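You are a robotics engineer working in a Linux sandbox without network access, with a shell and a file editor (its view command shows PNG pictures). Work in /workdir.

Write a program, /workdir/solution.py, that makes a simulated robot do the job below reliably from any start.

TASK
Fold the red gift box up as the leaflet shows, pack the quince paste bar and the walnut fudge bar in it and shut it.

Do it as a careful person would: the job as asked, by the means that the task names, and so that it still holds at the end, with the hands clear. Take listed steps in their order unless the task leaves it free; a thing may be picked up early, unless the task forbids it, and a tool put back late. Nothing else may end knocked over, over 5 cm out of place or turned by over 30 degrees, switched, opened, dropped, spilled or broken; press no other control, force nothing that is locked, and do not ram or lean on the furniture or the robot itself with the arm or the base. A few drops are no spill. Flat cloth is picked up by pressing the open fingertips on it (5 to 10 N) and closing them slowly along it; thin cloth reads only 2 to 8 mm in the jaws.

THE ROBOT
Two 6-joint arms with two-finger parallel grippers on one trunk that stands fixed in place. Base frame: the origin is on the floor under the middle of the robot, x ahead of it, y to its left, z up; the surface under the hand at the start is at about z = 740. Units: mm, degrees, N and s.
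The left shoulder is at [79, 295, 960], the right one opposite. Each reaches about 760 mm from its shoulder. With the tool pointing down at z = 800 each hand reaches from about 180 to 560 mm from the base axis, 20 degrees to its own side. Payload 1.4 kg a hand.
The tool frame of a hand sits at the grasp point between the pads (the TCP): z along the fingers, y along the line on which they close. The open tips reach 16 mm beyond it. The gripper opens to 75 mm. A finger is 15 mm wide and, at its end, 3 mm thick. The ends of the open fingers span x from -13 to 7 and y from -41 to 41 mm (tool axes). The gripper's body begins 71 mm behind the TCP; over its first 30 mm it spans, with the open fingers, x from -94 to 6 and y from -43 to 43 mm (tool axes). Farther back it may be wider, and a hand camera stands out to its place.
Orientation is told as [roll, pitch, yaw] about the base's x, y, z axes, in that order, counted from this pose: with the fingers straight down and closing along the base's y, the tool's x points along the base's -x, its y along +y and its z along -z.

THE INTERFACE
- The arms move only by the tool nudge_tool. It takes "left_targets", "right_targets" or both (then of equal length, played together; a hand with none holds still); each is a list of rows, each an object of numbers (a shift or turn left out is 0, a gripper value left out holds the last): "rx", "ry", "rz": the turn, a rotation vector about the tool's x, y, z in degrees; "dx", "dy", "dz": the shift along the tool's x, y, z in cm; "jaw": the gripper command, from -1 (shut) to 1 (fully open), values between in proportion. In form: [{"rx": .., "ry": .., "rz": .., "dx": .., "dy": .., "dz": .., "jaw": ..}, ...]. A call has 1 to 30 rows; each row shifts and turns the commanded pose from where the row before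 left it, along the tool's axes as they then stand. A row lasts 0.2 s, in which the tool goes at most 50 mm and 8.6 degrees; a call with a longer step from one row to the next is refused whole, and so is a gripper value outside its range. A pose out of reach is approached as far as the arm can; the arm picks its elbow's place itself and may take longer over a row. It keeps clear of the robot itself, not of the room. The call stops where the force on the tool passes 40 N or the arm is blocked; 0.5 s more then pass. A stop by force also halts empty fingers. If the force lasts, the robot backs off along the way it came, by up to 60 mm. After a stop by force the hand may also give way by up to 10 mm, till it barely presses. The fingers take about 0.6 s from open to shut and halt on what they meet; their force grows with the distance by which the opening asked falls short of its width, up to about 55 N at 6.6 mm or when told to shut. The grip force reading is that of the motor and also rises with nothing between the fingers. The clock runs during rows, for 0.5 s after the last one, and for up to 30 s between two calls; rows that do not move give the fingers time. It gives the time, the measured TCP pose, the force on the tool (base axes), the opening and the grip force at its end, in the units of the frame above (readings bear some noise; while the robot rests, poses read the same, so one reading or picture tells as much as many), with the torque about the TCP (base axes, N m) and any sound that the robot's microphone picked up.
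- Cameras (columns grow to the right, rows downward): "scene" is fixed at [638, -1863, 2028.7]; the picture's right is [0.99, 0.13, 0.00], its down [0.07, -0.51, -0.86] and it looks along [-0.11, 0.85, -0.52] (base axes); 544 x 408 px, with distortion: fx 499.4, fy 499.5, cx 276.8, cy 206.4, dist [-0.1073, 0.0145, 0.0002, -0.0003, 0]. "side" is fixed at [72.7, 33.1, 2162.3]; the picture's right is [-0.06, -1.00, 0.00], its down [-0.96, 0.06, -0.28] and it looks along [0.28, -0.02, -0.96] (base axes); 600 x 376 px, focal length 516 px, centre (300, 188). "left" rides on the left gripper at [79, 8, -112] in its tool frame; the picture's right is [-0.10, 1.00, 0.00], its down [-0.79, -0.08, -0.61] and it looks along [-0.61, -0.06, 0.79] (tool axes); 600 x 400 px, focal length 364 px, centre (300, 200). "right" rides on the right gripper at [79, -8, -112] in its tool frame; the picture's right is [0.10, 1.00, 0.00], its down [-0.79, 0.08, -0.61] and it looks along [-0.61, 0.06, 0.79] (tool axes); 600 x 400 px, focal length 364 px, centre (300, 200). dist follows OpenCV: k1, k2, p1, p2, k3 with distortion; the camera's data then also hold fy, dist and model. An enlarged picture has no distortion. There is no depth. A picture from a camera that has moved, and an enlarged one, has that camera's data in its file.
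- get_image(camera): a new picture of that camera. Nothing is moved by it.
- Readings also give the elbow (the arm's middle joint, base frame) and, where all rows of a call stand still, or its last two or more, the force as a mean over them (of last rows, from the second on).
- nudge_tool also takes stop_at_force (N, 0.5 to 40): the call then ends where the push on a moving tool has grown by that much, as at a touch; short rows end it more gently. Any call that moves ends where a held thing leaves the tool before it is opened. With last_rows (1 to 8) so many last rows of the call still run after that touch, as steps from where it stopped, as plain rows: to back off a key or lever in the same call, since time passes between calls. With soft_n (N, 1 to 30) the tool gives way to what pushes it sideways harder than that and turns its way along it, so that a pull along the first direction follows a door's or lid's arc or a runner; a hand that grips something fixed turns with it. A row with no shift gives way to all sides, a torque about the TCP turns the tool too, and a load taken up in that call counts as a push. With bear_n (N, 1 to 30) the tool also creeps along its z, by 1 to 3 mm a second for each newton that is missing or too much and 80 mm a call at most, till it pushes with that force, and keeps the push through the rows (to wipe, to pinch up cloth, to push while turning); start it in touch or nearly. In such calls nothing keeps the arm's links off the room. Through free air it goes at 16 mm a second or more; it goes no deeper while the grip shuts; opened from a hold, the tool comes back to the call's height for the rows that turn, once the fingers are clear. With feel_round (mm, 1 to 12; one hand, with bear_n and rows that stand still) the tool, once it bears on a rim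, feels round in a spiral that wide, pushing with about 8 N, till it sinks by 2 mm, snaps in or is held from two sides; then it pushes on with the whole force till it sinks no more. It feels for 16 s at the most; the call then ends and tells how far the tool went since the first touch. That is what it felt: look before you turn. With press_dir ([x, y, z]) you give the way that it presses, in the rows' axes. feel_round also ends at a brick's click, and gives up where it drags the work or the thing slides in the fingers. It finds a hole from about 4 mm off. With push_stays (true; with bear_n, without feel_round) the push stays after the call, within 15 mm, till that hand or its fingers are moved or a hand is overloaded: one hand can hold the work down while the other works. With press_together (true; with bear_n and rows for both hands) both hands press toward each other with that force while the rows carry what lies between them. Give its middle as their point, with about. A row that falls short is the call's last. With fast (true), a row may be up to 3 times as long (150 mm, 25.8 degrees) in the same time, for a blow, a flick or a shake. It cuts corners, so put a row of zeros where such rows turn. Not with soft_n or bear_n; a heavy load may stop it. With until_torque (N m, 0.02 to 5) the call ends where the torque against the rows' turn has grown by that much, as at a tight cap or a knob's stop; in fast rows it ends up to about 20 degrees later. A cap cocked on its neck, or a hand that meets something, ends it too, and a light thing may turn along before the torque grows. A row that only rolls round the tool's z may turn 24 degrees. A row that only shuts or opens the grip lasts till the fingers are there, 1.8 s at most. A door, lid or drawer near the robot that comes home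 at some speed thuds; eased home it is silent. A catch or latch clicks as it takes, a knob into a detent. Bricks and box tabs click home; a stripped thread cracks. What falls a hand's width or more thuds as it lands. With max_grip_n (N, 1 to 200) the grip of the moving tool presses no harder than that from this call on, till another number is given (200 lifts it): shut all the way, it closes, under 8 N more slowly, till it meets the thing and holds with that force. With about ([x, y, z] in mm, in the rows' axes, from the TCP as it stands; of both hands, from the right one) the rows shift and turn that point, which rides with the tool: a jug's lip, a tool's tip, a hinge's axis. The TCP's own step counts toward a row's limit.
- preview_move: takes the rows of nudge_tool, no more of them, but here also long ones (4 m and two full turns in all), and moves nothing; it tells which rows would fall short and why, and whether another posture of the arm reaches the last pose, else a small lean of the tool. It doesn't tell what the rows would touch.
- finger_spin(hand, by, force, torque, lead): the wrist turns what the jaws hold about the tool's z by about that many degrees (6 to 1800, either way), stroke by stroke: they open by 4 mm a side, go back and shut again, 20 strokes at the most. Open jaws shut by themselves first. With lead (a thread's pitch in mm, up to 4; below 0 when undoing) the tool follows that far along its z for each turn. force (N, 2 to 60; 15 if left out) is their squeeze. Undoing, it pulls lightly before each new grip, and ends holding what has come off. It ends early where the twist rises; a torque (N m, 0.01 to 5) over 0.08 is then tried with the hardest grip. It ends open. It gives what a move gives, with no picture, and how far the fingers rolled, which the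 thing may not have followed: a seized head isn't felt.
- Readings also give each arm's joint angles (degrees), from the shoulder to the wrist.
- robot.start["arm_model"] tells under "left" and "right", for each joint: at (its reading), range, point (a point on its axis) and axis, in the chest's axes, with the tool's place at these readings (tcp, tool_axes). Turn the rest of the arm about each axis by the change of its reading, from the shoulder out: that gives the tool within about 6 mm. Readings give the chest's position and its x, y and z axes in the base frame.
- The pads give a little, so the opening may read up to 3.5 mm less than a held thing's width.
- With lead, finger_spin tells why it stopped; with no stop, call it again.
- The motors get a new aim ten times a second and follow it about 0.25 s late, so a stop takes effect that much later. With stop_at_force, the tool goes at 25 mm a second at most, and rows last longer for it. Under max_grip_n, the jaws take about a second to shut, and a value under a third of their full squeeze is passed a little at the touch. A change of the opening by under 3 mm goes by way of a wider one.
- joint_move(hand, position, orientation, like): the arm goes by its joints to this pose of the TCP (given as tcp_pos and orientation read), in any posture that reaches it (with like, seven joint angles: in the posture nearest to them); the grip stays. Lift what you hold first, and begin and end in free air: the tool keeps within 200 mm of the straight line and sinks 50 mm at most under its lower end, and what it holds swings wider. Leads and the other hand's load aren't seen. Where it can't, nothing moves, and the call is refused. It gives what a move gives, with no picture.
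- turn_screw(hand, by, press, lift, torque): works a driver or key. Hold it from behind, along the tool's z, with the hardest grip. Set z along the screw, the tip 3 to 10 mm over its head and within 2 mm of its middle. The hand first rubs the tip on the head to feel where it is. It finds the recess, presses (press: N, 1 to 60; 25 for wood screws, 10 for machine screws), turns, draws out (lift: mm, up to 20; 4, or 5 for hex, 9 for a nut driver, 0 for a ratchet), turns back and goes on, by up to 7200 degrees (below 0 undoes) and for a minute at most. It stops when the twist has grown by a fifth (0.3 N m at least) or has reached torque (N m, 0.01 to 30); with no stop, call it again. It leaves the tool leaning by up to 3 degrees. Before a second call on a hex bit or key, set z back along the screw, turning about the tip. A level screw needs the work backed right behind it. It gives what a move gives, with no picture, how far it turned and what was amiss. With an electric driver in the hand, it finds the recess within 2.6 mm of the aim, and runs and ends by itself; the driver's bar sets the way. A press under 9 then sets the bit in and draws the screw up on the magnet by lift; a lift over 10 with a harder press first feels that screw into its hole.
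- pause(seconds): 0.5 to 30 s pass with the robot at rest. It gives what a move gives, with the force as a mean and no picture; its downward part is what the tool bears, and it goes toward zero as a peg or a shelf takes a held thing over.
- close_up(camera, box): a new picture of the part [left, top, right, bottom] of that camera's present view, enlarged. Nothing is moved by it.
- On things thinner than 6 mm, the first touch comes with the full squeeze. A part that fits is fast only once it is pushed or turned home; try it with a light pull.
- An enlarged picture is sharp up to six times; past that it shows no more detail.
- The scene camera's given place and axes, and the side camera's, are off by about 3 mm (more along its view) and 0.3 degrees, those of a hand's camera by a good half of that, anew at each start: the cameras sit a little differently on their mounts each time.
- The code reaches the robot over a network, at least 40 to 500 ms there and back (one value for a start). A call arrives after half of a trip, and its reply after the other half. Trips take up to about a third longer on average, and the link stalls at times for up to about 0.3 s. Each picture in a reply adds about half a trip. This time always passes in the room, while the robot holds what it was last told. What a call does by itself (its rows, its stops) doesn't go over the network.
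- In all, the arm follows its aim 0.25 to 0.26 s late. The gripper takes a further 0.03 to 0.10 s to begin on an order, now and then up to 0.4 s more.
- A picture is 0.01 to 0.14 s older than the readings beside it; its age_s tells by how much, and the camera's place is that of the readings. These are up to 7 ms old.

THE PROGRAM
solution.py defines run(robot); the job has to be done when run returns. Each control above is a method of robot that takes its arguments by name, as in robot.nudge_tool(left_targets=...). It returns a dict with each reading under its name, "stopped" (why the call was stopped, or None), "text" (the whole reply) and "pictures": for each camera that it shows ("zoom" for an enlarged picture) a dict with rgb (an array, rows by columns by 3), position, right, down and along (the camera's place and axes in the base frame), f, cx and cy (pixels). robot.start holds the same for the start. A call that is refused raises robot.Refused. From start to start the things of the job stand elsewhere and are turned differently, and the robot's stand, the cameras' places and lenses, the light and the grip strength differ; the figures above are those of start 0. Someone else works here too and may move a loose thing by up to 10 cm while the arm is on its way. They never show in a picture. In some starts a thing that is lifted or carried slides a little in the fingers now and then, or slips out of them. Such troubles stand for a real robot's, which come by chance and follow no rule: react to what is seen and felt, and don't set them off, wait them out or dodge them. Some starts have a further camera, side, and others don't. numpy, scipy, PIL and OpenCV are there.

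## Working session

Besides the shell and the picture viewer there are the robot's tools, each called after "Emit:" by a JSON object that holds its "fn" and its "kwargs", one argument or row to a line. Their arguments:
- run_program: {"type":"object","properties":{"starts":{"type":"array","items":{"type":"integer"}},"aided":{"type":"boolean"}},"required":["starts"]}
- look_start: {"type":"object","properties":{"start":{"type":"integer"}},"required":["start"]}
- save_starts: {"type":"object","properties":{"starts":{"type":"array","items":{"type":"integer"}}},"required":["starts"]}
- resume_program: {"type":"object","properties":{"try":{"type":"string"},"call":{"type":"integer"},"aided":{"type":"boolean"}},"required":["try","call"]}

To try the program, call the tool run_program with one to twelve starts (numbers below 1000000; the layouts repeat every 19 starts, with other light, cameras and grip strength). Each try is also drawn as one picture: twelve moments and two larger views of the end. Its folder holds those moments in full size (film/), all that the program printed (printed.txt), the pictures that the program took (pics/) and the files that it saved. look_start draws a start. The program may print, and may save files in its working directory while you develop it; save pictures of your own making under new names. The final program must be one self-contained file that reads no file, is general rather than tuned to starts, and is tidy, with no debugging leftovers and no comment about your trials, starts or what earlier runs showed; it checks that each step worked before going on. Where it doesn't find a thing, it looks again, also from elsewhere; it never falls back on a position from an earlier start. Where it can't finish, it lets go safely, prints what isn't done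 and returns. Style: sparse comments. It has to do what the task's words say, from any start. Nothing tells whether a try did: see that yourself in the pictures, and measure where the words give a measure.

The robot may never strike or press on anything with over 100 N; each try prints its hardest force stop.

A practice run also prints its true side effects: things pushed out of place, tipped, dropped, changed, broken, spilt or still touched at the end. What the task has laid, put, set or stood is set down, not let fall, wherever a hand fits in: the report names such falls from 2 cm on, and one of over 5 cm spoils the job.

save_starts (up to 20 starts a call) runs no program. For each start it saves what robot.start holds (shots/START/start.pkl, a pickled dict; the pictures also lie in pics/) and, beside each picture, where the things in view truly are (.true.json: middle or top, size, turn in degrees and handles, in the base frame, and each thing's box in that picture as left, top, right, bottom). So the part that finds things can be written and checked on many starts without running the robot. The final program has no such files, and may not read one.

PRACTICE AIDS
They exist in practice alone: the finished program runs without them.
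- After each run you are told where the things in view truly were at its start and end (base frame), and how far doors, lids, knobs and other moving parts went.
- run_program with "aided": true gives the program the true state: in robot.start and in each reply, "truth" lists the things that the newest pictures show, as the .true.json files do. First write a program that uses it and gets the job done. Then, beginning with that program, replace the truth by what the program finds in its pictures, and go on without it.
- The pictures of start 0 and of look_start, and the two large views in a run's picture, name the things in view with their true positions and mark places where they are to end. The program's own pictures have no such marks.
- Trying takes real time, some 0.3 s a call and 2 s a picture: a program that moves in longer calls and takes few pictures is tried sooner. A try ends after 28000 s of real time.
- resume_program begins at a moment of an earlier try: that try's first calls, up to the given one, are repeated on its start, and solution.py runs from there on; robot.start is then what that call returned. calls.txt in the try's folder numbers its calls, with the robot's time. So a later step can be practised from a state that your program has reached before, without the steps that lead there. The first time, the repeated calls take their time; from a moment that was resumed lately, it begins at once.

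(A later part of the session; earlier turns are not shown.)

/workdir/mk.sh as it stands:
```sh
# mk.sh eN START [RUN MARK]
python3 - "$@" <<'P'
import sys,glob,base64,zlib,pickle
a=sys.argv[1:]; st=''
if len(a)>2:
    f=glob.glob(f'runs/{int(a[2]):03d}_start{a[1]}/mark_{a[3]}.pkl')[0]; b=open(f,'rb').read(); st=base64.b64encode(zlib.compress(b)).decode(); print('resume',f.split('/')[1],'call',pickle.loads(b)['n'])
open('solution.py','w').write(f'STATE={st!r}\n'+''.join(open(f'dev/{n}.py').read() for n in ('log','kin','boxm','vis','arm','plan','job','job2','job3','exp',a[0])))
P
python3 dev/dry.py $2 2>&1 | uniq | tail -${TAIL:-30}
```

```bash
cd /workdir; sh mk.sh e30 0 | tail -1; tail -3 solution.py; grep -c "16 + angle / 4.5" solution.py
```

```text
sim time 661.2000000000065
        return ' '.join(f'{k}={v:.{int(abs(v)<3)}f}' for k,v in s.T.items() if k in PANELS and abs(v)>0.45 and k in s.live)+' box %d,%d,%d %d %d'%(*s.T['box'][0],*s.T['box'][1:])
def go(robot):
    X(robot).work()
1
```

Emit:
{"fn": "run_program", "kwargs": {
  "starts": [41,42,47,48,49,50,54,55],
  "aided": true
}}

```text
start 41: the program ran to its end; ended at 833 s after 340 calls; force stops 1, the hardest at 40 N; side effects: none; picture: runs/090_start41/film.png
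truly, at the start (base frame, mm): red gift box middle [427.0, -131.0, 741.0], turned -100.0 degrees; quince paste bar middle [458.0, 297.0, 749.0], turned 46.0 degrees; red gift box inside top [431.0, -131.0, 743.0], turned -100.0 degrees; walnut fudge bar middle [523.0, -435.0, 749.0], turned -40.0 degrees; red gift box right inner wall middle [393.0, -320.0, 741.0], turned to 0.0 degrees (shut 90.0, open 0.0); red gift box right wall top middle [399.0, -285.0, 741.0], turned to 0.0 degrees (shut 90.0, open 0.0); red gift box right front ear middle [324.0, -223.0, 741.0], turned to -0.0 degrees (shut 90.0, open 0.0); red gift box right outer wall middle [405.0, -250.0, 741.0], turned to -0.0 degrees (shut 90.0, open 0.0)
truly, at the end (base frame, mm): red gift box middle [419.0, -14.0, 741.0], turned -92.0 degrees; quince paste bar middle [429.0, -17.0, 752.0], turned -90.0 degrees; red gift box inside top [423.0, -15.0, 743.0], turned -92.0 degrees; walnut fudge bar middle [415.0, -19.0, 771.0], turned 89.0 degrees; red gift box right wall top middle [416.0, -100.0, 806.0], turned to 91.8 degrees (shut 90.0, open 0.0); red gift box left wall top middle [422.0, 71.0, 807.0], turned to 80.5 degrees (shut 90.0, open 0.0); red gift box right front ear middle [382.0, -98.0, 775.0], turned to 89.4 degrees (shut 90.0, open 0.0); red gift box right lid wing middle [415.0, -91.0, 784.0], turned to 90.0 degrees (shut 90.0, open 0.0); red gift box left front ear middle [388.0, 72.0, 775.0], turned to 89.5 degrees (shut 90.0, open 0.0); red gift box left lid wing middle [421.0, 63.0, 784.0], turned to 89.4 degrees (shut 90.0, open 0.0); red gift box right outer wall middle [415.0, -103.0, 774.0], turned to 89.6 degrees (shut 90.0, open 0.0); red gift box left outer wall middle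 [422.0, 74.0, 774.0], turned to 89.6 degrees (shut 90.0, open 0.0); red gift box right inner wall middle [416.0, -96.0, 774.0], turned to 87.6 degrees (shut 90.0, open 0.0); red gift box left inner wall middle [421.0, 67.0, 776.0], turned to 98.8 degrees (shut 90.0, open 0.0); red gift box right back ear middle [445.0, -100.0, 772.0], turned to 89.5 degrees (shut 90.0, open 0.0); red gift box left back ear middle [451.0, 70.0, 772.0], turned to 89.5 degrees (shut 90.0, open 0.0)
truly, parts that move: red gift box right inner wall turns from 90 (shut) to 0 (open) degrees: 0 at the start, 0 to 111.3 on the way, 87.6 at the end; red gift box right wall top turns from 90 (shut) to 0 (open) degrees: 0 at the start, 0 to 93.9 on the way, 91.8 at the end; red gift box right front ear turns from 90 (shut) to 0 (open) degrees: -0 at the start, -26.4 to 154.3 on the way, 89.4 at the end; red gift box right outer wall turns from 90 (shut) to 0 (open) degrees: -0 at the start, -0 to 90.5 on the way, 89.6 at the end; red gift box left inner wall turns from 90 (shut) to 0 (open) degrees: 0 at the start, 0 to 111.7 on the way, 98.8 at the end; red gift box left wall top turns from 90 (shut) to 0 (open) degrees: 0 at the start, -0.2 to 93.5 on the way, 80.5 at the end; red gift box left front ear turns from 90 (shut) to 0 (open) degrees: -0 at the start, -26.4 to 157.7 on the way, 89.5 at the end; red gift box left outer wall turns from 90 (shut) to 0 (open) degrees: -0 at the start, -0 to 90 on the way, 89.6 at the end
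 t 764.0 real 1150
tuck gripped l 318 tip (-35 72 190) err (-1 -2 -3) F (-2 -3 0) w2.0 | topR=92 innerL=99 topL=80 fearL=89 outerL=90 bearL=89 bearR=89 back=85 wingR=90 lid=-1.1 wingL=89 tuck=13 box 429,-16,741 -93 0
lid held l 319 tip (-34 68 187) err (-2 -3 0) F (-4 -4 8) w2.0 | topR=92 innerL=99 topL=80 fearL=89 outerL=90 bearL=89 bearR=89 back=85 wingR=90 lid=0.6 wingL=89 tuck=10 box 429,-16,741 -93 0
== lean left -2 [505.  16. 905.]
tuck l 320 tip (-36 71 165) err (0 3 1) F (0 -1 4) w2.0 | topR=92 innerL=99 topL=80 fearL=89 outerL=90 bearL=89 front=85 back=85 wingR=90 lid=-6 wingL=89 tuck=100 box 428,-15,744 -94 3
lid free l 324 tip (-81 -5 210) err (0 3 1) F (2 1 0) w25.2 | topR=92 innerL=99 topL=80 fearL=89 outerL=90 bearL=89 front=85 back=85 wingR=90 lid=-1.4 wingL=89 tuck=58 box 425,-15,741 -93 0
see 327 sh 0.86/953 at 431 -7 -92 d 6 8 1.4 back=86 lid=-2(-1) tuck=57(-0)
MARK shut_lid 327 t 792.2 real 1190
astride l 329 tip (-22 77 157) err (3 2 7) F (-1 0 4) w62.8 | topR=92 innerL=99 topL=80 outerL=90 bearL=89 bearR=89 front=85 back=86 wingR=90 lid=17 wingL=89 tuck=99 box 425,-15,741 -93 0
gathered l 330 tip (-19 50 135) err (1 -5 8) F (2 4 4) w38.2 | topR=92 innerL=99 topL=80 fearL=89 outerL=90 bearL=90 front=85 back=86 wingR=90 lid=14 wingL=89 tuck=131 box 425,-15,741 -93 0
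see 331 sh 0.89/382 at 432 -6 -92 d 7 9 1.3 lid=14(-1) tuck=130(-2)
in l 332 tip (-17 -3 91) err (0 3 4) F (1 0 5) w37.5 | topR=92 innerL=99 topL=80 fearL=90 outerL=90 bearL=90 front=84 back=91 wingR=90 lid=65 wingL=89 tuck=128 box 419,-15,741 -92 0
open l 333 tip (-17 -5 78) err (1 -2 5) F (0 2 4) w75.1 | topR=92 fearR=90 innerL=99 topL=80 fearL=90 outerL=90 front=84 back=91 wingR=90 lid=77 wingL=89 tuck=98 box 419,-14,741 -92 0
see 334 sh 0.92/365 at 425 -4 -90 d 6 10 1.6 lid=77(-0) tuck=99(+1)
close l 335 tip (-19 -12 60) err (3 4 7) F (-6 -3 18) w74.7 | fearR=89 innerL=99 topL=80 fearL=90 outerL=90 bearL=90 front=84 back=91 wingR=90 lid=91 wingL=89 tuck=88 box 418,-14,741 -92 0
held l 336 tip (-19 -13 60) err (3 4 7) F (-5 -1 16) w74.8 | topR=92 fearR=89 innerL=99 topL=80 fearL=90 outerL=90 bearL=90 front=84 wingR=90 lid=92 wingL=89 tuck=88 box 419,-14,741 -92 0
off l 337 tip (-18 -11 133) err (2 1 4) F (0 1 -2) w74.9 | topR=92 fearR=89 innerL=99 topL=80 fearL=90 outerL=90 front=84 back=91 wingR=90 lid=87 wingL=89 tuck=92 box 419,-14,741 -92 0
see 340 sh 0.90/748 at 424 -6 -90 d 5 8 1.6 back=92 lid=86 tuck=98
The box is folded, packed and shut.
real time 1251.6 calls 340

start 42: the program ran to its end; ended at 776 s after 314 calls; force stops 0; side effects: none; picture: runs/090_start42/film.png
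truly, at the start (base frame, mm): red gift box middle [434.0, -36.0, 741.0], turned -34.0 degrees; quince paste bar middle [452.0, 294.0, 749.0], turned -84.0 degrees; red gift box inside top [436.0, -33.0, 743.0], turned -34.0 degrees; walnut fudge bar middle [475.0, -403.0, 749.0], turned -110.0 degrees; red gift box left inner wall middle [275.0, 72.0, 741.0], turned to 0.0 degrees (shut 90.0, open 0.0); red gift box left wall top middle [304.0, 52.0, 741.0], turned to 0.0 degrees (shut 90.0, open 0.0); red gift box left back ear middle [392.0, 95.0, 741.0], turned to 0.0 degrees (shut 90.0, open 0.0); red gift box left outer wall middle [334.0, 32.0, 741.0], turned to -0.0 degrees (shut 90.0, open 0.0); red gift box left lid wing middle [447.0, 162.0, 741.0], turned to 0.0 degrees (shut 90.0, open 0.0); red gift box left front ear middle [296.0, -45.0, 741.0], turned to -0.0 degrees (shut 90.0, open 0.0); red gift box back wall middle [483.0, 35.0, 741.0], turned to -0.0 degrees (shut 90.0, open 0.0); red gift box lid middle [531.0, 105.0, 741.0], turned to -0.0 degrees (shut 90.0, open 0.0); red gift box front wall middle [385.0, -108.0, 741.0], turned to 0.0 degrees (shut 90.0, open 0.0); red gift box tuck flap middle [577.0, 172.0, 741.0], turned to -0.0 degrees (shut 90.0, open 0.0); red gift box right back ear middle [572.0, -28.0, 741.0], turned to 0.0 degrees (shut 90.0, open 0.0); red gift box right lid wing middle [614.0, 48.0, 741.0], turned to 0.0 degrees (shut 90.0, open 0.0)
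truly, at the end (base frame, mm): red gift box middle [429.0, 5.0, 741.0], turned -91.0 degrees; red gift box inside top [433.0, 5.0, 743.0], turned -91.0 degrees; walnut fudge bar middle [431.0, 5.0, 771.0], turned 87.0 degrees; red gift box right wall top middle [428.0, -81.0, 807.0], turned to 80.6 degrees (shut 90.0, open 0.0); red gift box left wall top middle [431.0, 90.0, 807.0], turned to 81.0 degrees (shut 90.0, open 0.0); red gift box right front ear middle [394.0, -80.0, 775.0], turned to 89.5 degrees (shut 90.0, open 0.0); red gift box left front ear middle [398.0, 90.0, 775.0], turned to 89.5 degrees (shut 90.0, open 0.0); red gift box right outer wall middle [428.0, -84.0, 774.0], turned to 89.6 degrees (shut 90.0, open 0.0); red gift box right lid wing middle [430.0, -73.0, 780.0], turned to 89.6 degrees (shut 90.0, open 0.0); red gift box right inner wall middle [428.0, -77.0, 776.0], turned to 98.7 degrees (shut 90.0, open 0.0); red gift box left lid wing middle [433.0, 82.0, 780.0], turned to 89.8 degrees (shut 90.0, open 0.0); red gift box left outer wall middle [431.0, 93.0, 774.0], turned to 89.6 degrees (shut 90.0, open 0.0); red gift box left inner wall middle [431.0, 86.0, 776.0], turned to 98.3 degrees (shut 90.0, open 0.0); red gift box right back ear middle [457.0, -81.0, 772.0], turned to 89.5 degrees (shut 90.0, open 0.0); red gift box left back ear middle [461.0, 89.0, 772.0], turned to 89.5 degrees (shut 90.0, open 0.0); red gift box lid middle [430.0, 5.0, 804.0], turned to 91.8 degrees (shut 90.0, open 0.0)
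truly, parts that move: red gift box left inner wall turns from 90 (shut) to 0 (open) degrees: 0 at the start, 0 to 111.8 on the way, 98.3 at the end; red gift box left wall top turns from 90 (shut) to 0 (open) degrees: 0 at the start, 0 to 95 on the way, 81 at the end; red gift box left back ear turns from 90 (shut) to 0 (open) degrees: 0 at the start, -27.9 to 143.9 on the way, 89.5 at the end; red gift box left outer wall turns from 90 (shut) to 0 (open) degrees: -0 at the start, -0 to 90 on the way, 89.6 at the end; red gift box left lid wing turns from 90 (shut) to 0 (open) degrees: 0 at the start, 0 to 153.4 on the way, 89.8 at the end; red gift box left front ear turns from 90 (shut) to 0 (open) degrees: -0 at the start, -27.9 to 156.5 on the way, 89.5 at the end; red gift box back wall turns from 90 (shut) to 0 (open) degrees: -0 at the start, -0.3 to 146.9 on the way, 91.2 at the end; red gift box lid turns from 90 (shut) to 0 (open) degrees: -0 at the start, -12.6 to 91.8 on the way, 91.8 at the end
86 lid=-0(-2) tuck=4(+2) wingR=89(-1)
MARK bend_tuck 290 t 707.3 real 1050
tuck gripped l 292 tip (-31 69 187) err (-1 -2 0) F (-3 -5 0) w1.8 | innerL=98 topL=81 bearL=89 outerL=90 wingL=90 fearL=89 back=85 lid=2.1 tuck=11 bearR=89 wingR=90 topR=80 box 435,2,741 -92 0
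lid held l 293 tip (-32 72 185) err (-1 0 2) F (0 -5 8) w1.8 | innerL=98 topL=81 bearL=89 outerL=90 wingL=90 fearL=89 back=85 lid=0.8 tuck=10 bearR=89 wingR=90 topR=80 box 435,2,742 -92 0
tuck l 294 tip (-32 76 166) err (0 4 -1) F (-1 -2 6) w1.8 | innerL=98 topL=81 bearL=89 outerL=90 wingL=90 fearL=89 back=85 front=86 tuck=100 wingR=90 topR=80 box 435,3,747 -92 5
lid free l 298 tip (-79 0 210) err (0 2 1) F (2 2 -1) w24.9 | innerL=98 topL=81 bearL=89 outerL=90 wingL=90 fearL=89 back=85 lid=1.4 front=86 tuck=57 wingR=90 topR=80 box 434,2,741 -91 0
see 301 sh 0.84/976 at 442 7 -91 d 8 5 0.3 back=85 lid=0(-1) tuck=57(-1)
MARK shut_lid 301 t 735.5 real 1090
astride l 303 tip (-12 76 162) err (-2 -2 0) F (2 6 6) w60.5 | innerL=98 topL=81 bearL=89 outerL=90 wingL=90 back=86 lid=18 front=86 tuck=96 bearR=90 wingR=90 topR=80 box 434,2,741 -91 0
gathered l 304 tip (-12 45 138) err (-2 -3 4) F (1 4 5) w35.2 | innerL=98 topL=81 bearL=90 outerL=90 wingL=90 fearL=89 back=86 lid=20 front=86 tuck=128 wingR=90 topR=80 box 434,2,741 -91 0
see 305 sh 0.85/375 at 442 9 -91 d 8 7 0.1 lid=19(-1) tuck=129(+2)
in l 306 tip (-10 -8 85) err (-3 7 11) F (1 0 3) w36.9 | innerL=98 topL=81 outerL=90 wingL=90 fearL=90 back=91 lid=74 front=86 tuck=119 wingR=90 fearR=90 topR=81 box 432,3,742 -91 0
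open l 307 tip (-10 -6 77) err (-2 -2 6) F (-1 2 4) w74.9 | innerL=98 topL=81 outerL=90 wingL=90 fearL=90 lid=79 front=84 tuck=97 wingR=90 fearR=90 topR=81 innerR=99 box 431,4,741 -91 0
see 308 sh 0.89/354 at 438 12 -91 d 7 8 0.3 lid=79(-0) tuck=99(+2)
close l 309 tip (-13 -13 61) err (2 4 6) F (-6 -4 18) w74.5 | innerL=98 topL=81 outerL=90 wingL=90 fearL=90 lid=91 front=84 tuck=88 wingR=90 fearR=90 topR=81 innerR=99 box 429,5,741 -91 0
held l 310 tip (-13 -12 61) err (1 4 6) F (-6 -3 15) w74.6 | innerL=98 topL=81 outerL=90 wingL=90 fearL=90 lid=92 front=84 tuck=88 wingR=90 fearR=90 topR=81 innerR=99 box 429,4,741 -91 0
off l 311 tip (-12 -12 135) err (2 4 3) F (-1 0 -2) w74.5 | innerL=98 topL=81 outerL=90 wingL=90 fearL=90 lid=92 front=84 tuck=88 wingR=90 fearR=90 topR=81 innerR=99 box 429,5,741 -91 0
see 314 sh 0.87/733 at 436 10 -91 d 7 5 0.4 back=92 lid=93 tuck=98
The box is folded, packed and shut.
real time 1144.0 calls 314

start 47: the program ran to its end; ended at 303 s after 157 calls; force stops 0; side effects: none; picture: runs/090_start47/film.png
truly, at the start (base frame, mm): red gift box middle [361.0, 122.0, 741.0], turned -64.0 degrees; quince paste bar middle [380.0, 521.0, 749.0], turned 173.0 degrees; red gift box inside top [365.0, 123.0, 743.0], turned -64.0 degrees; walnut fudge bar middle [328.0, -154.0, 749.0], turned -80.0 degrees; red gift box left inner wall middle [278.0, 295.0, 741.0], turned to 0.0 degrees (shut 90.0, open 0.0); red gift box left wall top middle [293.0, 263.0, 741.0], turned to 0.0 degrees (shut 90.0, open 0.0); red gift box left outer wall middle [309.0, 230.0, 741.0], turned to -0.0 degrees (shut 90.0, open 0.0); red gift box right front ear middle [332.0, -13.0, 741.0], turned to -0.0 degrees (shut 90.0,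 open 0.0); red gift box front wall middle [284.0, 84.0, 741.0], turned to 0.0 degrees (shut 90.0, open 0.0); red gift box left front ear middle [237.0, 182.0, 741.0], turned to -0.0 degrees (shut 90.0, open 0.0); red gift box left back ear middle [391.0, 257.0, 741.0], turned to 0.0 degrees (shut 90.0, open 0.0); red gift box right outer wall middle [414.0, 13.0, 741.0], turned to -0.0 degrees (shut 90.0, open 0.0); red gift box right wall top middle [430.0, -20.0, 741.0], turned to 0.0 degrees (shut 90.0, open 0.0); red gift box left lid wing middle [472.0, 287.0, 741.0], turned to 0.0 degrees (shut 90.0, open 0.0); red gift box right inner wall middle [445.0, -51.0, 741.0], turned to 0.0 degrees (shut 90.0, open 0.0); red gift box back wall middle [439.0, 159.0, 741.0], turned to -0.0 degrees (shut 90.0, open 0.0)
truly, at the end (base frame, mm): red gift box middle [391.0, -36.0, 742.0], turned -5.0 degrees; quince paste bar middle [380.0, 521.0, 749.0], turned 173.0 degrees; red gift box inside top [391.0, -32.0, 743.0], turned -5.0 degrees; walnut fudge bar middle [330.0, -383.0, 749.0], turned 162.0 degrees; red gift box left lid wing middle [304.0, 143.0, 742.0], turned to 0.0 degrees (shut 90.0, open 0.0); red gift box left front ear middle [275.0, -112.0, 742.0], turned to 0.0 degrees (shut 90.0, open 0.0); red gift box tuck flap middle [411.0, 216.0, 742.0], turned to -0.0 degrees (shut 90.0, open 0.0); red gift box front wall middle [384.0, -122.0, 742.0], turned to 0.0 degrees (shut 90.0, open 0.0); red gift box lid middle [404.0, 135.0, 742.0], turned to 0.0 degrees (shut 90.0, open 0.0); red gift box left back ear middle [289.0, 58.0, 742.0], turned to 0.0 degrees (shut 90.0, open 0.0); red gift box left outer wall middle [270.0, -26.0, 742.0], turned to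 0.0 degrees (shut 90.0, open 0.0); red gift box left wall top middle [234.0, -23.0, 742.0], turned to 0.0 degrees (shut 90.0, open 0.0); red gift box right front ear middle [492.0, -130.0, 742.0], turned to 0.0 degrees (shut 90.0, open 0.0); red gift box back wall middle [398.0, 50.0, 742.0], turned to -0.0 degrees (shut 90.0, open 0.0); red gift box left inner wall middle [199.0, -20.0, 742.0], turned to 0.0 degrees (shut 90.0, open 0.0); red gift box right lid wing middle [505.0, 127.0, 742.0], turned to 0.0 degrees (shut 90.0, open 0.0)
truly, parts that move: red gift box left inner wall turns from 90 (shut) to 0 (open) degrees: 0 at the start, 0 to 0 on the way, 0 at the end; red gift box left wall top turns from 90 (shut) to 0 (open) degrees: 0 at the start, 0 to 0 on the way, 0 at the end; red gift box left outer wall turns from 90 (shut) to 0 (open) degrees: -0 at the start, -0 to -0 on the way, 0 at the end; red gift box right front ear turns from 90 (shut) to 0 (open) degrees: -0 at the start, -0 to -0 on the way, 0 at the end; red gift box front wall turns from 90 (shut) to 0 (open) degrees: 0 at the start, 0 to 0 on the way, 0 at the end; red gift box left front ear turns from 90 (shut) to 0 (open) degrees: -0 at the start, -0 to -0 on the way, 0 at the end; red gift box left back ear turns from 90 (shut) to 0 (open) degrees: 0 at the start, 0 to 0 on the way, 0 at the end; red gift box right outer wall turns from 90 (shut) to 0 (open) degrees: -0 at the start, -0 to 0.7 on the way, 0 at the end

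glance 125 3 gain 540 of 138083
slide l 126 tip (-97 221 0) err (-5 8 -2) F (-2 1 0) w0.0 |  box 391,-36,742 -7 0
slide r 126 tip (136 -56 -1) err (-5 8 -1) F (2 -7 7) w0.0 |  box 391,-36,742 -7 0
slide l 127 tip (-43 227 2) err (-13 9 -4) F (-3 1 2) w0.0 |  box 392,-38,742 -7 0
slide r 127 tip (137 -56 0) err (18 -3 -2) F (3 2 6) w0.0 |  box 392,-38,742 -7 0
slide l 128 tip (-62 241 82) err (5 3 -2) F (-2 0 -2) w0.0 |  box 389,-32,742 -6 0
slide r 128 tip (164 -80 77) err (1 1 3) F (0 1 -1) w0.0 |  box 389,-32,742 -6 0
see 131 sh 0.79/535 at 381 -28 -5 d -8 4 1.3 
slide l 133 tip (-104 229 13) err (1 0 3) F (1 0 0) w0.0 |  box 389,-32,742 -6 0
slide r 133 tip (141 -64 14) err (-1 2 2) F (-1 0 2) w0.0 |  box 389,-32,742 -6 0
glance 135 3 gain 586 of 140417
slide l 136 tip (-96 221 0) err (-4 7 -2) F (-3 2 2) w0.0 |  box 391,-38,742 -6 0
slide r 136 tip (135 -55 -1) err (-3 6 -1) F (1 -7 7) w0.0 |  box 391,-38,742 -6 0
slide l 137 tip (-45 231 2) err (-13 6 -4) F (-3 0 2) w0.0 |  box 393,-39,742 -7 0
slide r 137 tip (136 -54 0) err (18 -4 -2) F (3 1 7) w0.0 |  box 393,-39,742 -7 0
slide l 138 tip (-56 247 83) err (2 0 -3) F (0 -1 -2) w0.0 |  box 390,-34,742 -5 0
slide r 138 tip (160 -83 76) err (3 2 4) F (-1 1 -2) w0.0 |  box 390,-34,742 -5 0
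see 141 sh 0.79/527 at 382 -30 -4 d -8 4 1.0 
slide l 143 tip (-104 229 12) err (2 1 4) F (0 -1 1) w0.0 |  box 390,-34,742 -5 0
slide r 143 tip (141 -66 14) err (-1 4 2) F (0 0 2) w0.0 |  box 390,-34,742 -5 0
glance 145 3 gain 27 of 139468
slide l 146 tip (-95 222 0) err (-4 7 -2) F (-2 1 2) w0.0 |  box 392,-40,742 -5 0
slide r 146 tip (136 -57 -1) err (-4 7 -1) F (2 -6 7) w0.0 |  box 392,-40,742 -5 0
slide l 147 tip (-43 234 2) err (-10 6 -4) F (-2 -1 2) w0.0 |  box 393,-41,742 -6 0
slide r 147 tip (137 -56 0) err (15 -2 -2) F (2 1 6) w0.0 |  box 393,-41,742 -6 0
slide l 148 tip (-58 247 85) err (3 2 -5) F (-2 -1 -2) w0.0 |  box 391,-36,742 -5 0
slide r 148 tip (160 -80 76) err (2 2 4) F (-2 -1 -1) w0.0 |  box 391,-36,742 -5 0
see 151 sh 0.80/530 at 383 -32 -4 d -8 4 1.4 
Stopped: could not lay the blank ready. Not done: lay the blank ready; raise the back wall; raise the front wall; turn the box; fold the right ears in; fold the left ears in; raise the left outer wall; lock the left inner wall; raise the right outer wall; lock the right inner wall; let go of the base; pack the quince paste bar; pack the walnut fudge bar; bend the left wing; bend the right wing; bend the tuck; shut the lid.
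real time 424.2 calls 157

start 48: the program ran to its end; ended at 785 s after 345 calls; force stops 0; side effects: none; picture: runs/090_start48/film.png
truly, at the start (base frame, mm): red gift box middle [448.0, 83.0, 741.0], turned -67.0 degrees; quince paste bar middle [451.0, 516.0, 749.0], turned -7.0 degrees; red gift box inside top [452.0, 85.0, 743.0], turned -67.0 degrees; walnut fudge bar middle [390.0, -251.0, 749.0], turned -54.0 degrees; red gift box front wall middle [368.0, 50.0, 741.0], turned to 0.0 degrees (shut 90.0, open 0.0); red gift box right front ear middle [411.0, -50.0, 741.0], turned to -0.0 degrees (shut 90.0, open 0.0); red gift box left front ear middle [328.0, 151.0, 741.0], turned to -0.0 degrees (shut 90.0, open 0.0); red gift box right outer wall middle [494.0, -29.0, 741.0], turned to -0.0 degrees (shut 90.0, open 0.0); red gift box right wall top middle [508.0, -62.0, 741.0], turned to 0.0 degrees (shut 90.0, open 0.0); red gift box right inner wall middle [522.0, -94.0, 741.0], turned to 0.0 degrees (shut 90.0, open 0.0); red gift box left outer wall middle [401.0, 195.0, 741.0], turned to -0.0 degrees (shut 90.0, open 0.0); red gift box left wall top middle [388.0, 228.0, 741.0], turned to 0.0 degrees (shut 90.0, open 0.0); red gift box left inner wall middle [374.0, 261.0, 741.0], turned to 0.0 degrees (shut 90.0, open 0.0); red gift box right back ear middle [568.0, 15.0, 741.0], turned to 0.0 degrees (shut 90.0, open 0.0); red gift box back wall middle [528.0, 116.0, 741.0], turned to -0.0 degrees (shut 90.0, open 0.0); red gift box left back ear middle [485.0, 216.0, 741.0], turned to 0.0 degrees (shut 90.0, open 0.0)
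truly, at the end (base frame, mm): red gift box middle [437.0, -2.0, 741.0], turned -89.0 degrees; quince paste bar middle [438.0, -6.0, 752.0], turned -91.0 degrees; walnut fudge bar middle [441.0, 2.0, 771.0], turned 86.0 degrees; red gift box right wall top middle [439.0, -87.0, 807.0], turned to 81.1 degrees (shut 90.0, open 0.0); red gift box left wall top middle [435.0, 83.0, 807.0], turned to 85.3 degrees (shut 90.0, open 0.0); red gift box right front ear middle [407.0, -88.0, 774.0], turned to 89.5 degrees (shut 90.0, open 0.0); red gift box right lid wing middle [440.0, -79.0, 780.0], turned to 89.1 degrees (shut 90.0, open 0.0); red gift box right outer wall middle [439.0, -91.0, 774.0], turned to 89.6 degrees (shut 90.0, open 0.0); red gift box right inner wall middle [439.0, -84.0, 776.0], turned to 98.2 degrees (shut 90.0, open 0.0); red gift box left front ear middle [402.0, 82.0, 774.0], turned to 89.5 degrees (shut 90.0, open 0.0); red gift box left lid wing middle [436.0, 75.0, 781.0], turned to 89.8 degrees (shut 90.0, open 0.0); red gift box left outer wall middle [435.0, 86.0, 774.0], turned to 89.6 degrees (shut 90.0, open 0.0); red gift box left inner wall middle [435.0, 79.0, 775.0], turned to 94.1 degrees (shut 90.0, open 0.0); red gift box right back ear middle [468.0, -87.0, 772.0], turned to 89.5 degrees (shut 90.0, open 0.0); red gift box left back ear middle [464.0, 84.0, 772.0], turned to 89.5 degrees (shut 90.0, open 0.0); red gift box lid middle [437.0, -2.0, 804.0], turned to 91.1 degrees (shut 90.0, open 0.0)
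truly, parts that move: red gift box front wall turns from 90 (shut) to 0 (open) degrees: 0 at the start, 0 to 148.8 on the way, 86.2 at the end; red gift box right front ear turns from 90 (shut) to 0 (open) degrees: -0 at the start, -35.1 to 156.4 on the way, 89.5 at the end; red gift box left front ear turns from 90 (shut) to 0 (open) degrees: -0 at the start, -35.1 to 158.7 on the way, 89.5 at the end; red gift box right outer wall turns from 90 (shut) to 0 (open) degrees: -0 at the start, -0 to 90.3 on the way, 89.6 at the end; red gift box right wall top turns from 90 (shut) to 0 (open) degrees: 0 at the start, 0 to 98.3 on the way, 81.1 at the end; red gift box right inner wall turns from 90 (shut) to 0 (open) degrees: 0 at the start, 0 to 111.1 on the way, 98.2 at the end; red gift box left outer wall turns from 90 (shut) to 0 (open) degrees: -0 at the start, -1.4 to 90 on the way, 89.6 at the end; red gift box left wall top turns from 90 (shut) to 0 (open) degrees: 0 at the start, -0.3 to 98 on the way, 85.3 at the end
MARK bend_tuck 321 t 718.5 real 1094
tuck gripped l 323 tip (-22 63 189) err (-4 -3 -2) F (-3 -5 1) w2.2 | fearL=89 topR=81 outerL=90 topL=85 innerL=94 bearR=90 back=86 bearL=89 wingL=90 lid=-2.4 tuck=14 wingR=88 box 445,-2,741 -90 0
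lid held l 324 tip (-22 62 187) err (-4 -3 1) F (-4 -6 7) w2.2 | fearL=89 topR=81 outerL=90 topL=85 innerL=94 bearR=90 back=86 bearL=89 wingL=90 lid=-1.4 tuck=11 wingR=88 box 445,-2,741 -90 0
tuck l 325 tip (-23 64 167) err (-2 2 -1) F (-1 -2 6) w2.2 | front=86 fearL=89 topR=81 outerL=90 topL=85 innerL=94 back=86 bearL=89 wingL=90 lid=-6 tuck=102 wingR=88 box 446,-2,745 -89 3
lid free l 329 tip (-72 -11 207) err (-3 3 4) F (3 1 -2) w25.0 | front=86 fearL=89 topR=81 outerL=90 topL=85 innerL=94 back=86 bearL=89 wingL=90 lid=-1.9 tuck=59 wingR=88 box 442,-2,741 -89 0
see 332 sh 0.86/989 at 439 -2 -89 d -3 -0 -0.5 back=87 lid=-2(-1) tuck=58(-1)
MARK shut_lid 332 t 745.8 real 1134
astride l 334 tip (-7 70 162) err (-1 -2 2) F (1 6 5) w61.8 | front=86 topR=81 outerL=90 topL=85 innerL=94 bearR=90 back=86 bearL=89 wingL=90 lid=14 tuck=99 wingR=88 box 442,-2,741 -89 0
gathered l 335 tip (-5 43 141) err (-3 -9 2) F (3 4 5) w33.0 | front=86 topR=81 innerR=98 outerL=90 topL=85 innerL=94 back=87 bearL=90 wingL=90 lid=12 tuck=132 wingR=88 box 442,-2,741 -89 0
see 336 sh 0.89/389 at 439 -1 -90 d -3 1 -0.8 lid=12(-0) tuck=132(+0)
in l 337 tip (-5 -15 93) err (-4 3 3) F (0 0 4) w40.0 | front=86 fearR=90 fearL=90 topR=81 outerL=90 topL=85 innerL=94 back=91 wingL=90 lid=65 tuck=122 wingR=89 box 440,-3,741 -89 0
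open l 338 tip (-4 -14 79) err (-4 -2 4) F (-2 2 4) w75.2 | front=86 fearR=90 fearL=90 topR=81 innerR=98 outerL=90 topL=85 innerL=94 wingL=90 lid=77 tuck=99 wingR=89 box 437,-2,741 -89 0
see 339 sh 0.92/361 at 434 0 -89 d -3 2 -0.2 lid=76(-1) tuck=101(+2)
close l 340 tip (-5 -20 61) err (-3 1 7) F (-5 0 15) w75.1 | front=86 fearR=90 fearL=90 topR=81 innerR=98 outerL=90 topL=85 innerL=94 wingL=90 lid=91 tuck=88 wingR=89 box 437,-2,741 -89 0
held l 341 tip (-6 -20 61) err (-3 1 6) F (-4 -1 14) w75.2 | front=86 fearR=90 fearL=90 topR=81 innerR=98 outerL=90 topL=85 innerL=94 wingL=90 lid=91 tuck=88 wingR=89 box 437,-3,741 -89 0
off l 342 tip (-6 -20 133) err (-2 2 4) F (0 2 -2) w75.2 | front=86 fearR=90 fearL=90 topR=81 innerR=98 outerL=90 topL=85 innerL=94 wingL=90 lid=91 tuck=88 wingR=89 box 437,-2,741 -89 0
see 345 sh 0.89/744 at 432 -2 -89 d -5 -0 -0.1 back=92 lid=93 tuck=100
The box is folded, packed and shut.
real time 1192.7 calls 345

start 49: the program ran to its end; ended at 616 s after 288 calls; force stops 10, the hardest at 40 N; side effects: none; picture: runs/090_start49/film.png
truly, at the start (base frame, mm): red gift box middle [420.0, 75.0, 741.0], turned -59.0 degrees; quince paste bar middle [486.0, 343.0, 749.0], turned -61.0 degrees; red gift box inside top [423.0, 77.0, 743.0], turned -59.0 degrees; walnut fudge bar middle [338.0, -223.0, 749.0], turned 87.0 degrees; red gift box left inner wall middle [321.0, 240.0, 741.0], turned to 0.0 degrees (shut 90.0, open 0.0); red gift box left wall top middle [339.0, 210.0, 741.0], turned to 0.0 degrees (shut 90.0, open 0.0); red gift box left outer wall middle [358.0, 179.0, 741.0], turned to -0.0 degrees (shut 90.0, open 0.0); red gift box left back ear middle [437.0, 212.0, 741.0], turned to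 0.0 degrees (shut 90.0, open 0.0); red gift box right front ear middle [402.0, -62.0, 741.0], turned to -0.0 degrees (shut 90.0, open 0.0); red gift box front wall middle [346.0, 31.0, 741.0], turned to 0.0 degrees (shut 90.0, open 0.0); red gift box left lid wing middle [515.0, 250.0, 741.0], turned to 0.0 degrees (shut 90.0, open 0.0); red gift box left front ear middle [291.0, 125.0, 741.0], turned to -0.0 degrees (shut 90.0, open 0.0); red gift box right outer wall middle [482.0, -29.0, 741.0], turned to -0.0 degrees (shut 90.0, open 0.0); red gift box right wall top middle [500.0, -59.0, 741.0], turned to 0.0 degrees (shut 90.0, open 0.0); red gift box back wall middle [494.0, 120.0, 741.0], turned to -0.0 degrees (shut 90.0, open 0.0); red gift box right inner wall middle [518.0, -90.0, 741.0], turned to 0.0 degrees (shut 90.0, open 0.0)
truly, at the end (base frame, mm): red gift box middle [413.0, -22.0, 741.0], turned -14.0 degrees; quince paste bar middle [482.0, 345.0, 749.0], turned -60.0 degrees; red gift box inside top [414.0, -18.0, 743.0], turned -14.0 degrees; walnut fudge bar middle [347.0, -399.0, 749.0], turned -20.0 degrees; red gift box tuck flap middle [441.0, 89.0, 931.0], turned to -1.1 degrees (shut 90.0, open 0.0); red gift box left lid wing middle [337.0, 89.0, 854.0], turned to 0.0 degrees (shut 90.0, open 0.0); red gift box lid middle [435.0, 64.0, 854.0], turned to -0.3 degrees (shut 90.0, open 0.0); red gift box left back ear middle [326.0, 72.0, 769.0], turned to -16.3 degrees (shut 90.0, open 0.0); red gift box front wall middle [393.0, -104.0, 751.0], turned to 16.6 degrees (shut 90.0, open 0.0); red gift box left front ear middle [288.0, -77.0, 750.0], turned to 0.1 degrees (shut 90.0, open 0.0); red gift box right lid wing middle [533.0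, 40.0, 854.0], turned to 0.1 degrees (shut 90.0, open 0.0); red gift box back wall middle [429.0, 40.0, 773.0], turned to 72.8 degrees (shut 90.0, open 0.0); red gift box right front ear middle [499.0, -130.0, 750.0], turned to 0.1 degrees (shut 90.0, open 0.0); red gift box left wall top middle [261.0, 16.0, 742.0], turned to -0.0 degrees (shut 90.0, open 0.0); red gift box left outer wall middle [296.0, 7.0, 742.0], turned to 0.0 degrees (shut 90.0, open 0.0); red gift box left inner wall middle [227.0, 25.0, 742.0], turned to -0.0 degrees (shut 90.0, open 0.0)
truly, parts that move: red gift box left inner wall turns from 90 (shut) to 0 (open) degrees: 0 at the start, 0 to 0 on the way, -0 at the end; red gift box left wall top turns from 90 (shut) to 0 (open) degrees: 0 at the start, 0 to 0 on the way, -0 at the end; red gift box left outer wall turns from 90 (shut) to 0 (open) degrees: -0 at the start, -0 to 3.7 on the way, 0 at the end; red gift box left back ear turns from 90 (shut) to 0 (open) degrees: 0 at the start, -33.8 to 0 on the way, -16.3 at the end; red gift box right front ear turns from 90 (shut) to 0 (open) degrees: -0 at the start, -0 to 0.1 on the way, 0.1 at the end; red gift box front wall turns from 90 (shut) to 0 (open) degrees: 0 at the start, 0 to 35.9 on the way, 16.6 at the end; red gift box left lid wing turns from 90 (shut) to 0 (open) degrees: 0 at the start, 0 to 0.1 on the way, 0 at the end; red gift box left front ear turns from 90 (shut) to 0 (open) degrees: -0 at the start, -0 to 0.1 on the way, 0.1 at the end
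 (-3 1 22) w0.2 | bearL=-16 front=17 back=74 bearR=-16 box 417,-27,741 -13 0
Starting over: stopped in row 7 (right hand): the force on the tool passed its limit at 40 N (the readings are from after the stop); the commanded pose is now the measured one
see 218 sh 0.90/635 at 412 -26 -13 d -4 0 0.1 back=74(+0) front=15(-1) lid=-1(-1) fearL=-0(-0) fearR=1(+0)
glance 222 3 gain 71 of 174207
hold l 224 tip (-45 23 0) err (6 1 0) F (-3 1 21) w0.0 | bearL=-16 front=17 back=74 bearR=-16 box 416,-26,741 -13 0
Starting over: stopped in row 7 (right hand): the force on the tool passed its limit at 40 N (the readings are from after the stop); the commanded pose is now the measured one
see 234 sh 0.89/631 at 411 -25 -13 d -4 0 -0.2 back=74(+0) front=15(-1) lid=-1(-1) fearL=-0(-0) fearR=0(+0)
glance 238 3 gain 336 of 172977
hold l 240 tip (-44 25 0) err (5 0 0) F (-2 0 20) w0.1 | bearL=-16 front=17 back=73 bearR=-16 box 415,-25,741 -13 0
Starting over: stopped in row 7 (right hand): the force on the tool passed its limit at 40 N (the readings are from after the stop); the commanded pose is now the measured one
see 250 sh 0.89/625 at 411 -23 -14 d -3 -0 0.5 back=74(+1) front=15(-1) lid=-1(-1) fearL=-0(-0) fearR=0(+0)
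glance 254 3 gain 269 of 173607
hold l 256 tip (-45 23 0) err (6 0 0) F (-2 0 22) w0.0 | bearL=-16 front=17 back=73 bearR=-16 box 414,-23,741 -14 0
Starting over: stopped in row 7 (right hand): the force on the tool passed its limit at 40 N (the readings are from after the stop); the commanded pose is now the measured one
see 266 sh 0.88/615 at 410 -23 -14 d -4 0 0.3 back=73(+0) front=15(-1) lid=-1(-1) fearL=-1(-1) fearR=0(+0)
glance 270 3 gain 323 of 174168
hold l 272 tip (-45 25 -1) err (7 -1 0) F (-4 1 24) w0.0 | bearL=-16 front=17 back=73 bearR=-16 box 414,-23,741 -14 0
Starting over: stopped in row 7 (right hand): the force on the tool passed its limit at 40 N (the readings are from after the stop); the commanded pose is now the measured one
see 282 sh 0.89/634 at 410 -22 -14 d -3 0 -0.0 back=73(+1) front=15(-1) lid=-1(-1) fearL=-1(-1) fearR=0(+0)
Stopped: could not raise the front wall. Not done: raise the front wall; turn the box; fold the right ears in; fold the left ears in; raise the left outer wall; lock the left inner wall; raise the right outer wall; lock the right inner wall; let go of the base; pack the quince paste bar; pack the walnut fudge bar; bend the left wing; bend the right wing; bend the tuck; shut the lid.
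real time 800.5 calls 288

start 50: the program ran to its end; ended at 989 s after 382 calls; force stops 2, the hardest at 40 N; side effects: none; picture: runs/090_start50/film.png
truly, at the start (base frame, mm): red gift box middle [442.0, 135.0, 741.0], turned -96.0 degrees; quince paste bar middle [612.0, 311.0, 749.0], turned 65.0 degrees; red gift box inside top [446.0, 134.0, 743.0], turned -96.0 degrees; walnut fudge bar middle [532.0, -299.0, 749.0], turned 38.0 degrees; red gift box left front ear middle [369.0, 252.0, 741.0], turned to -0.0 degrees (shut 90.0, open 0.0); red gift box left inner wall middle [463.0, 326.0, 741.0], turned to 0.0 degrees (shut 90.0, open 0.0); red gift box left wall top middle [459.0, 291.0, 741.0], turned to 0.0 degrees (shut 90.0, open 0.0); red gift box left outer wall middle [455.0, 255.0, 741.0], turned to -0.0 degrees (shut 90.0, open 0.0); red gift box front wall middle [356.0, 144.0, 741.0], turned to 0.0 degrees (shut 90.0, open 0.0)
truly, at the end (base frame, mm): red gift box middle [425.0, 8.0, 741.0], turned -88.0 degrees; quince paste bar middle [428.0, 12.0, 752.0], turned -86.0 degrees; red gift box inside top [429.0, 8.0, 743.0], turned -88.0 degrees; walnut fudge bar middle [428.0, 8.0, 771.0], turned 93.0 degrees; red gift box right wall top middle [428.0, -78.0, 807.0], turned to 82.4 degrees (shut 90.0, open 0.0); red gift box left wall top middle [422.0, 93.0, 807.0], turned to 81.2 degrees (shut 90.0, open 0.0); red gift box right front ear middle [395.0, -79.0, 775.0], turned to 89.4 degrees (shut 90.0, open 0.0); red gift box left front ear middle [389.0, 91.0, 775.0], turned to 89.5 degrees (shut 90.0, open 0.0); red gift box right lid wing middle [429.0, -70.0, 780.0], turned to 89.1 degrees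 (shut 90.0, open 0.0); red gift box right outer wall middle [429.0, -81.0, 774.0], turned to 89.6 degrees (shut 90.0, open 0.0); red gift box right inner wall middle [428.0, -74.0, 775.0], turned to 96.9 degrees (shut 90.0, open 0.0); red gift box left lid wing middle [424.0, 85.0, 780.0], turned to 89.1 degrees (shut 90.0, open 0.0); red gift box left outer wall middle [422.0, 96.0, 774.0], turned to 89.6 degrees (shut 90.0, open 0.0); red gift box left inner wall middle [422.0, 89.0, 776.0], turned to 98.1 degrees (shut 90.0, open 0.0); red gift box right back ear middle [458.0, -76.0, 772.0], turned to 89.5 degrees (shut 90.0, open 0.0); red gift box left back ear middle [451.0, 94.0, 772.0], turned to 89.5 degrees (shut 90.0, open 0.0)
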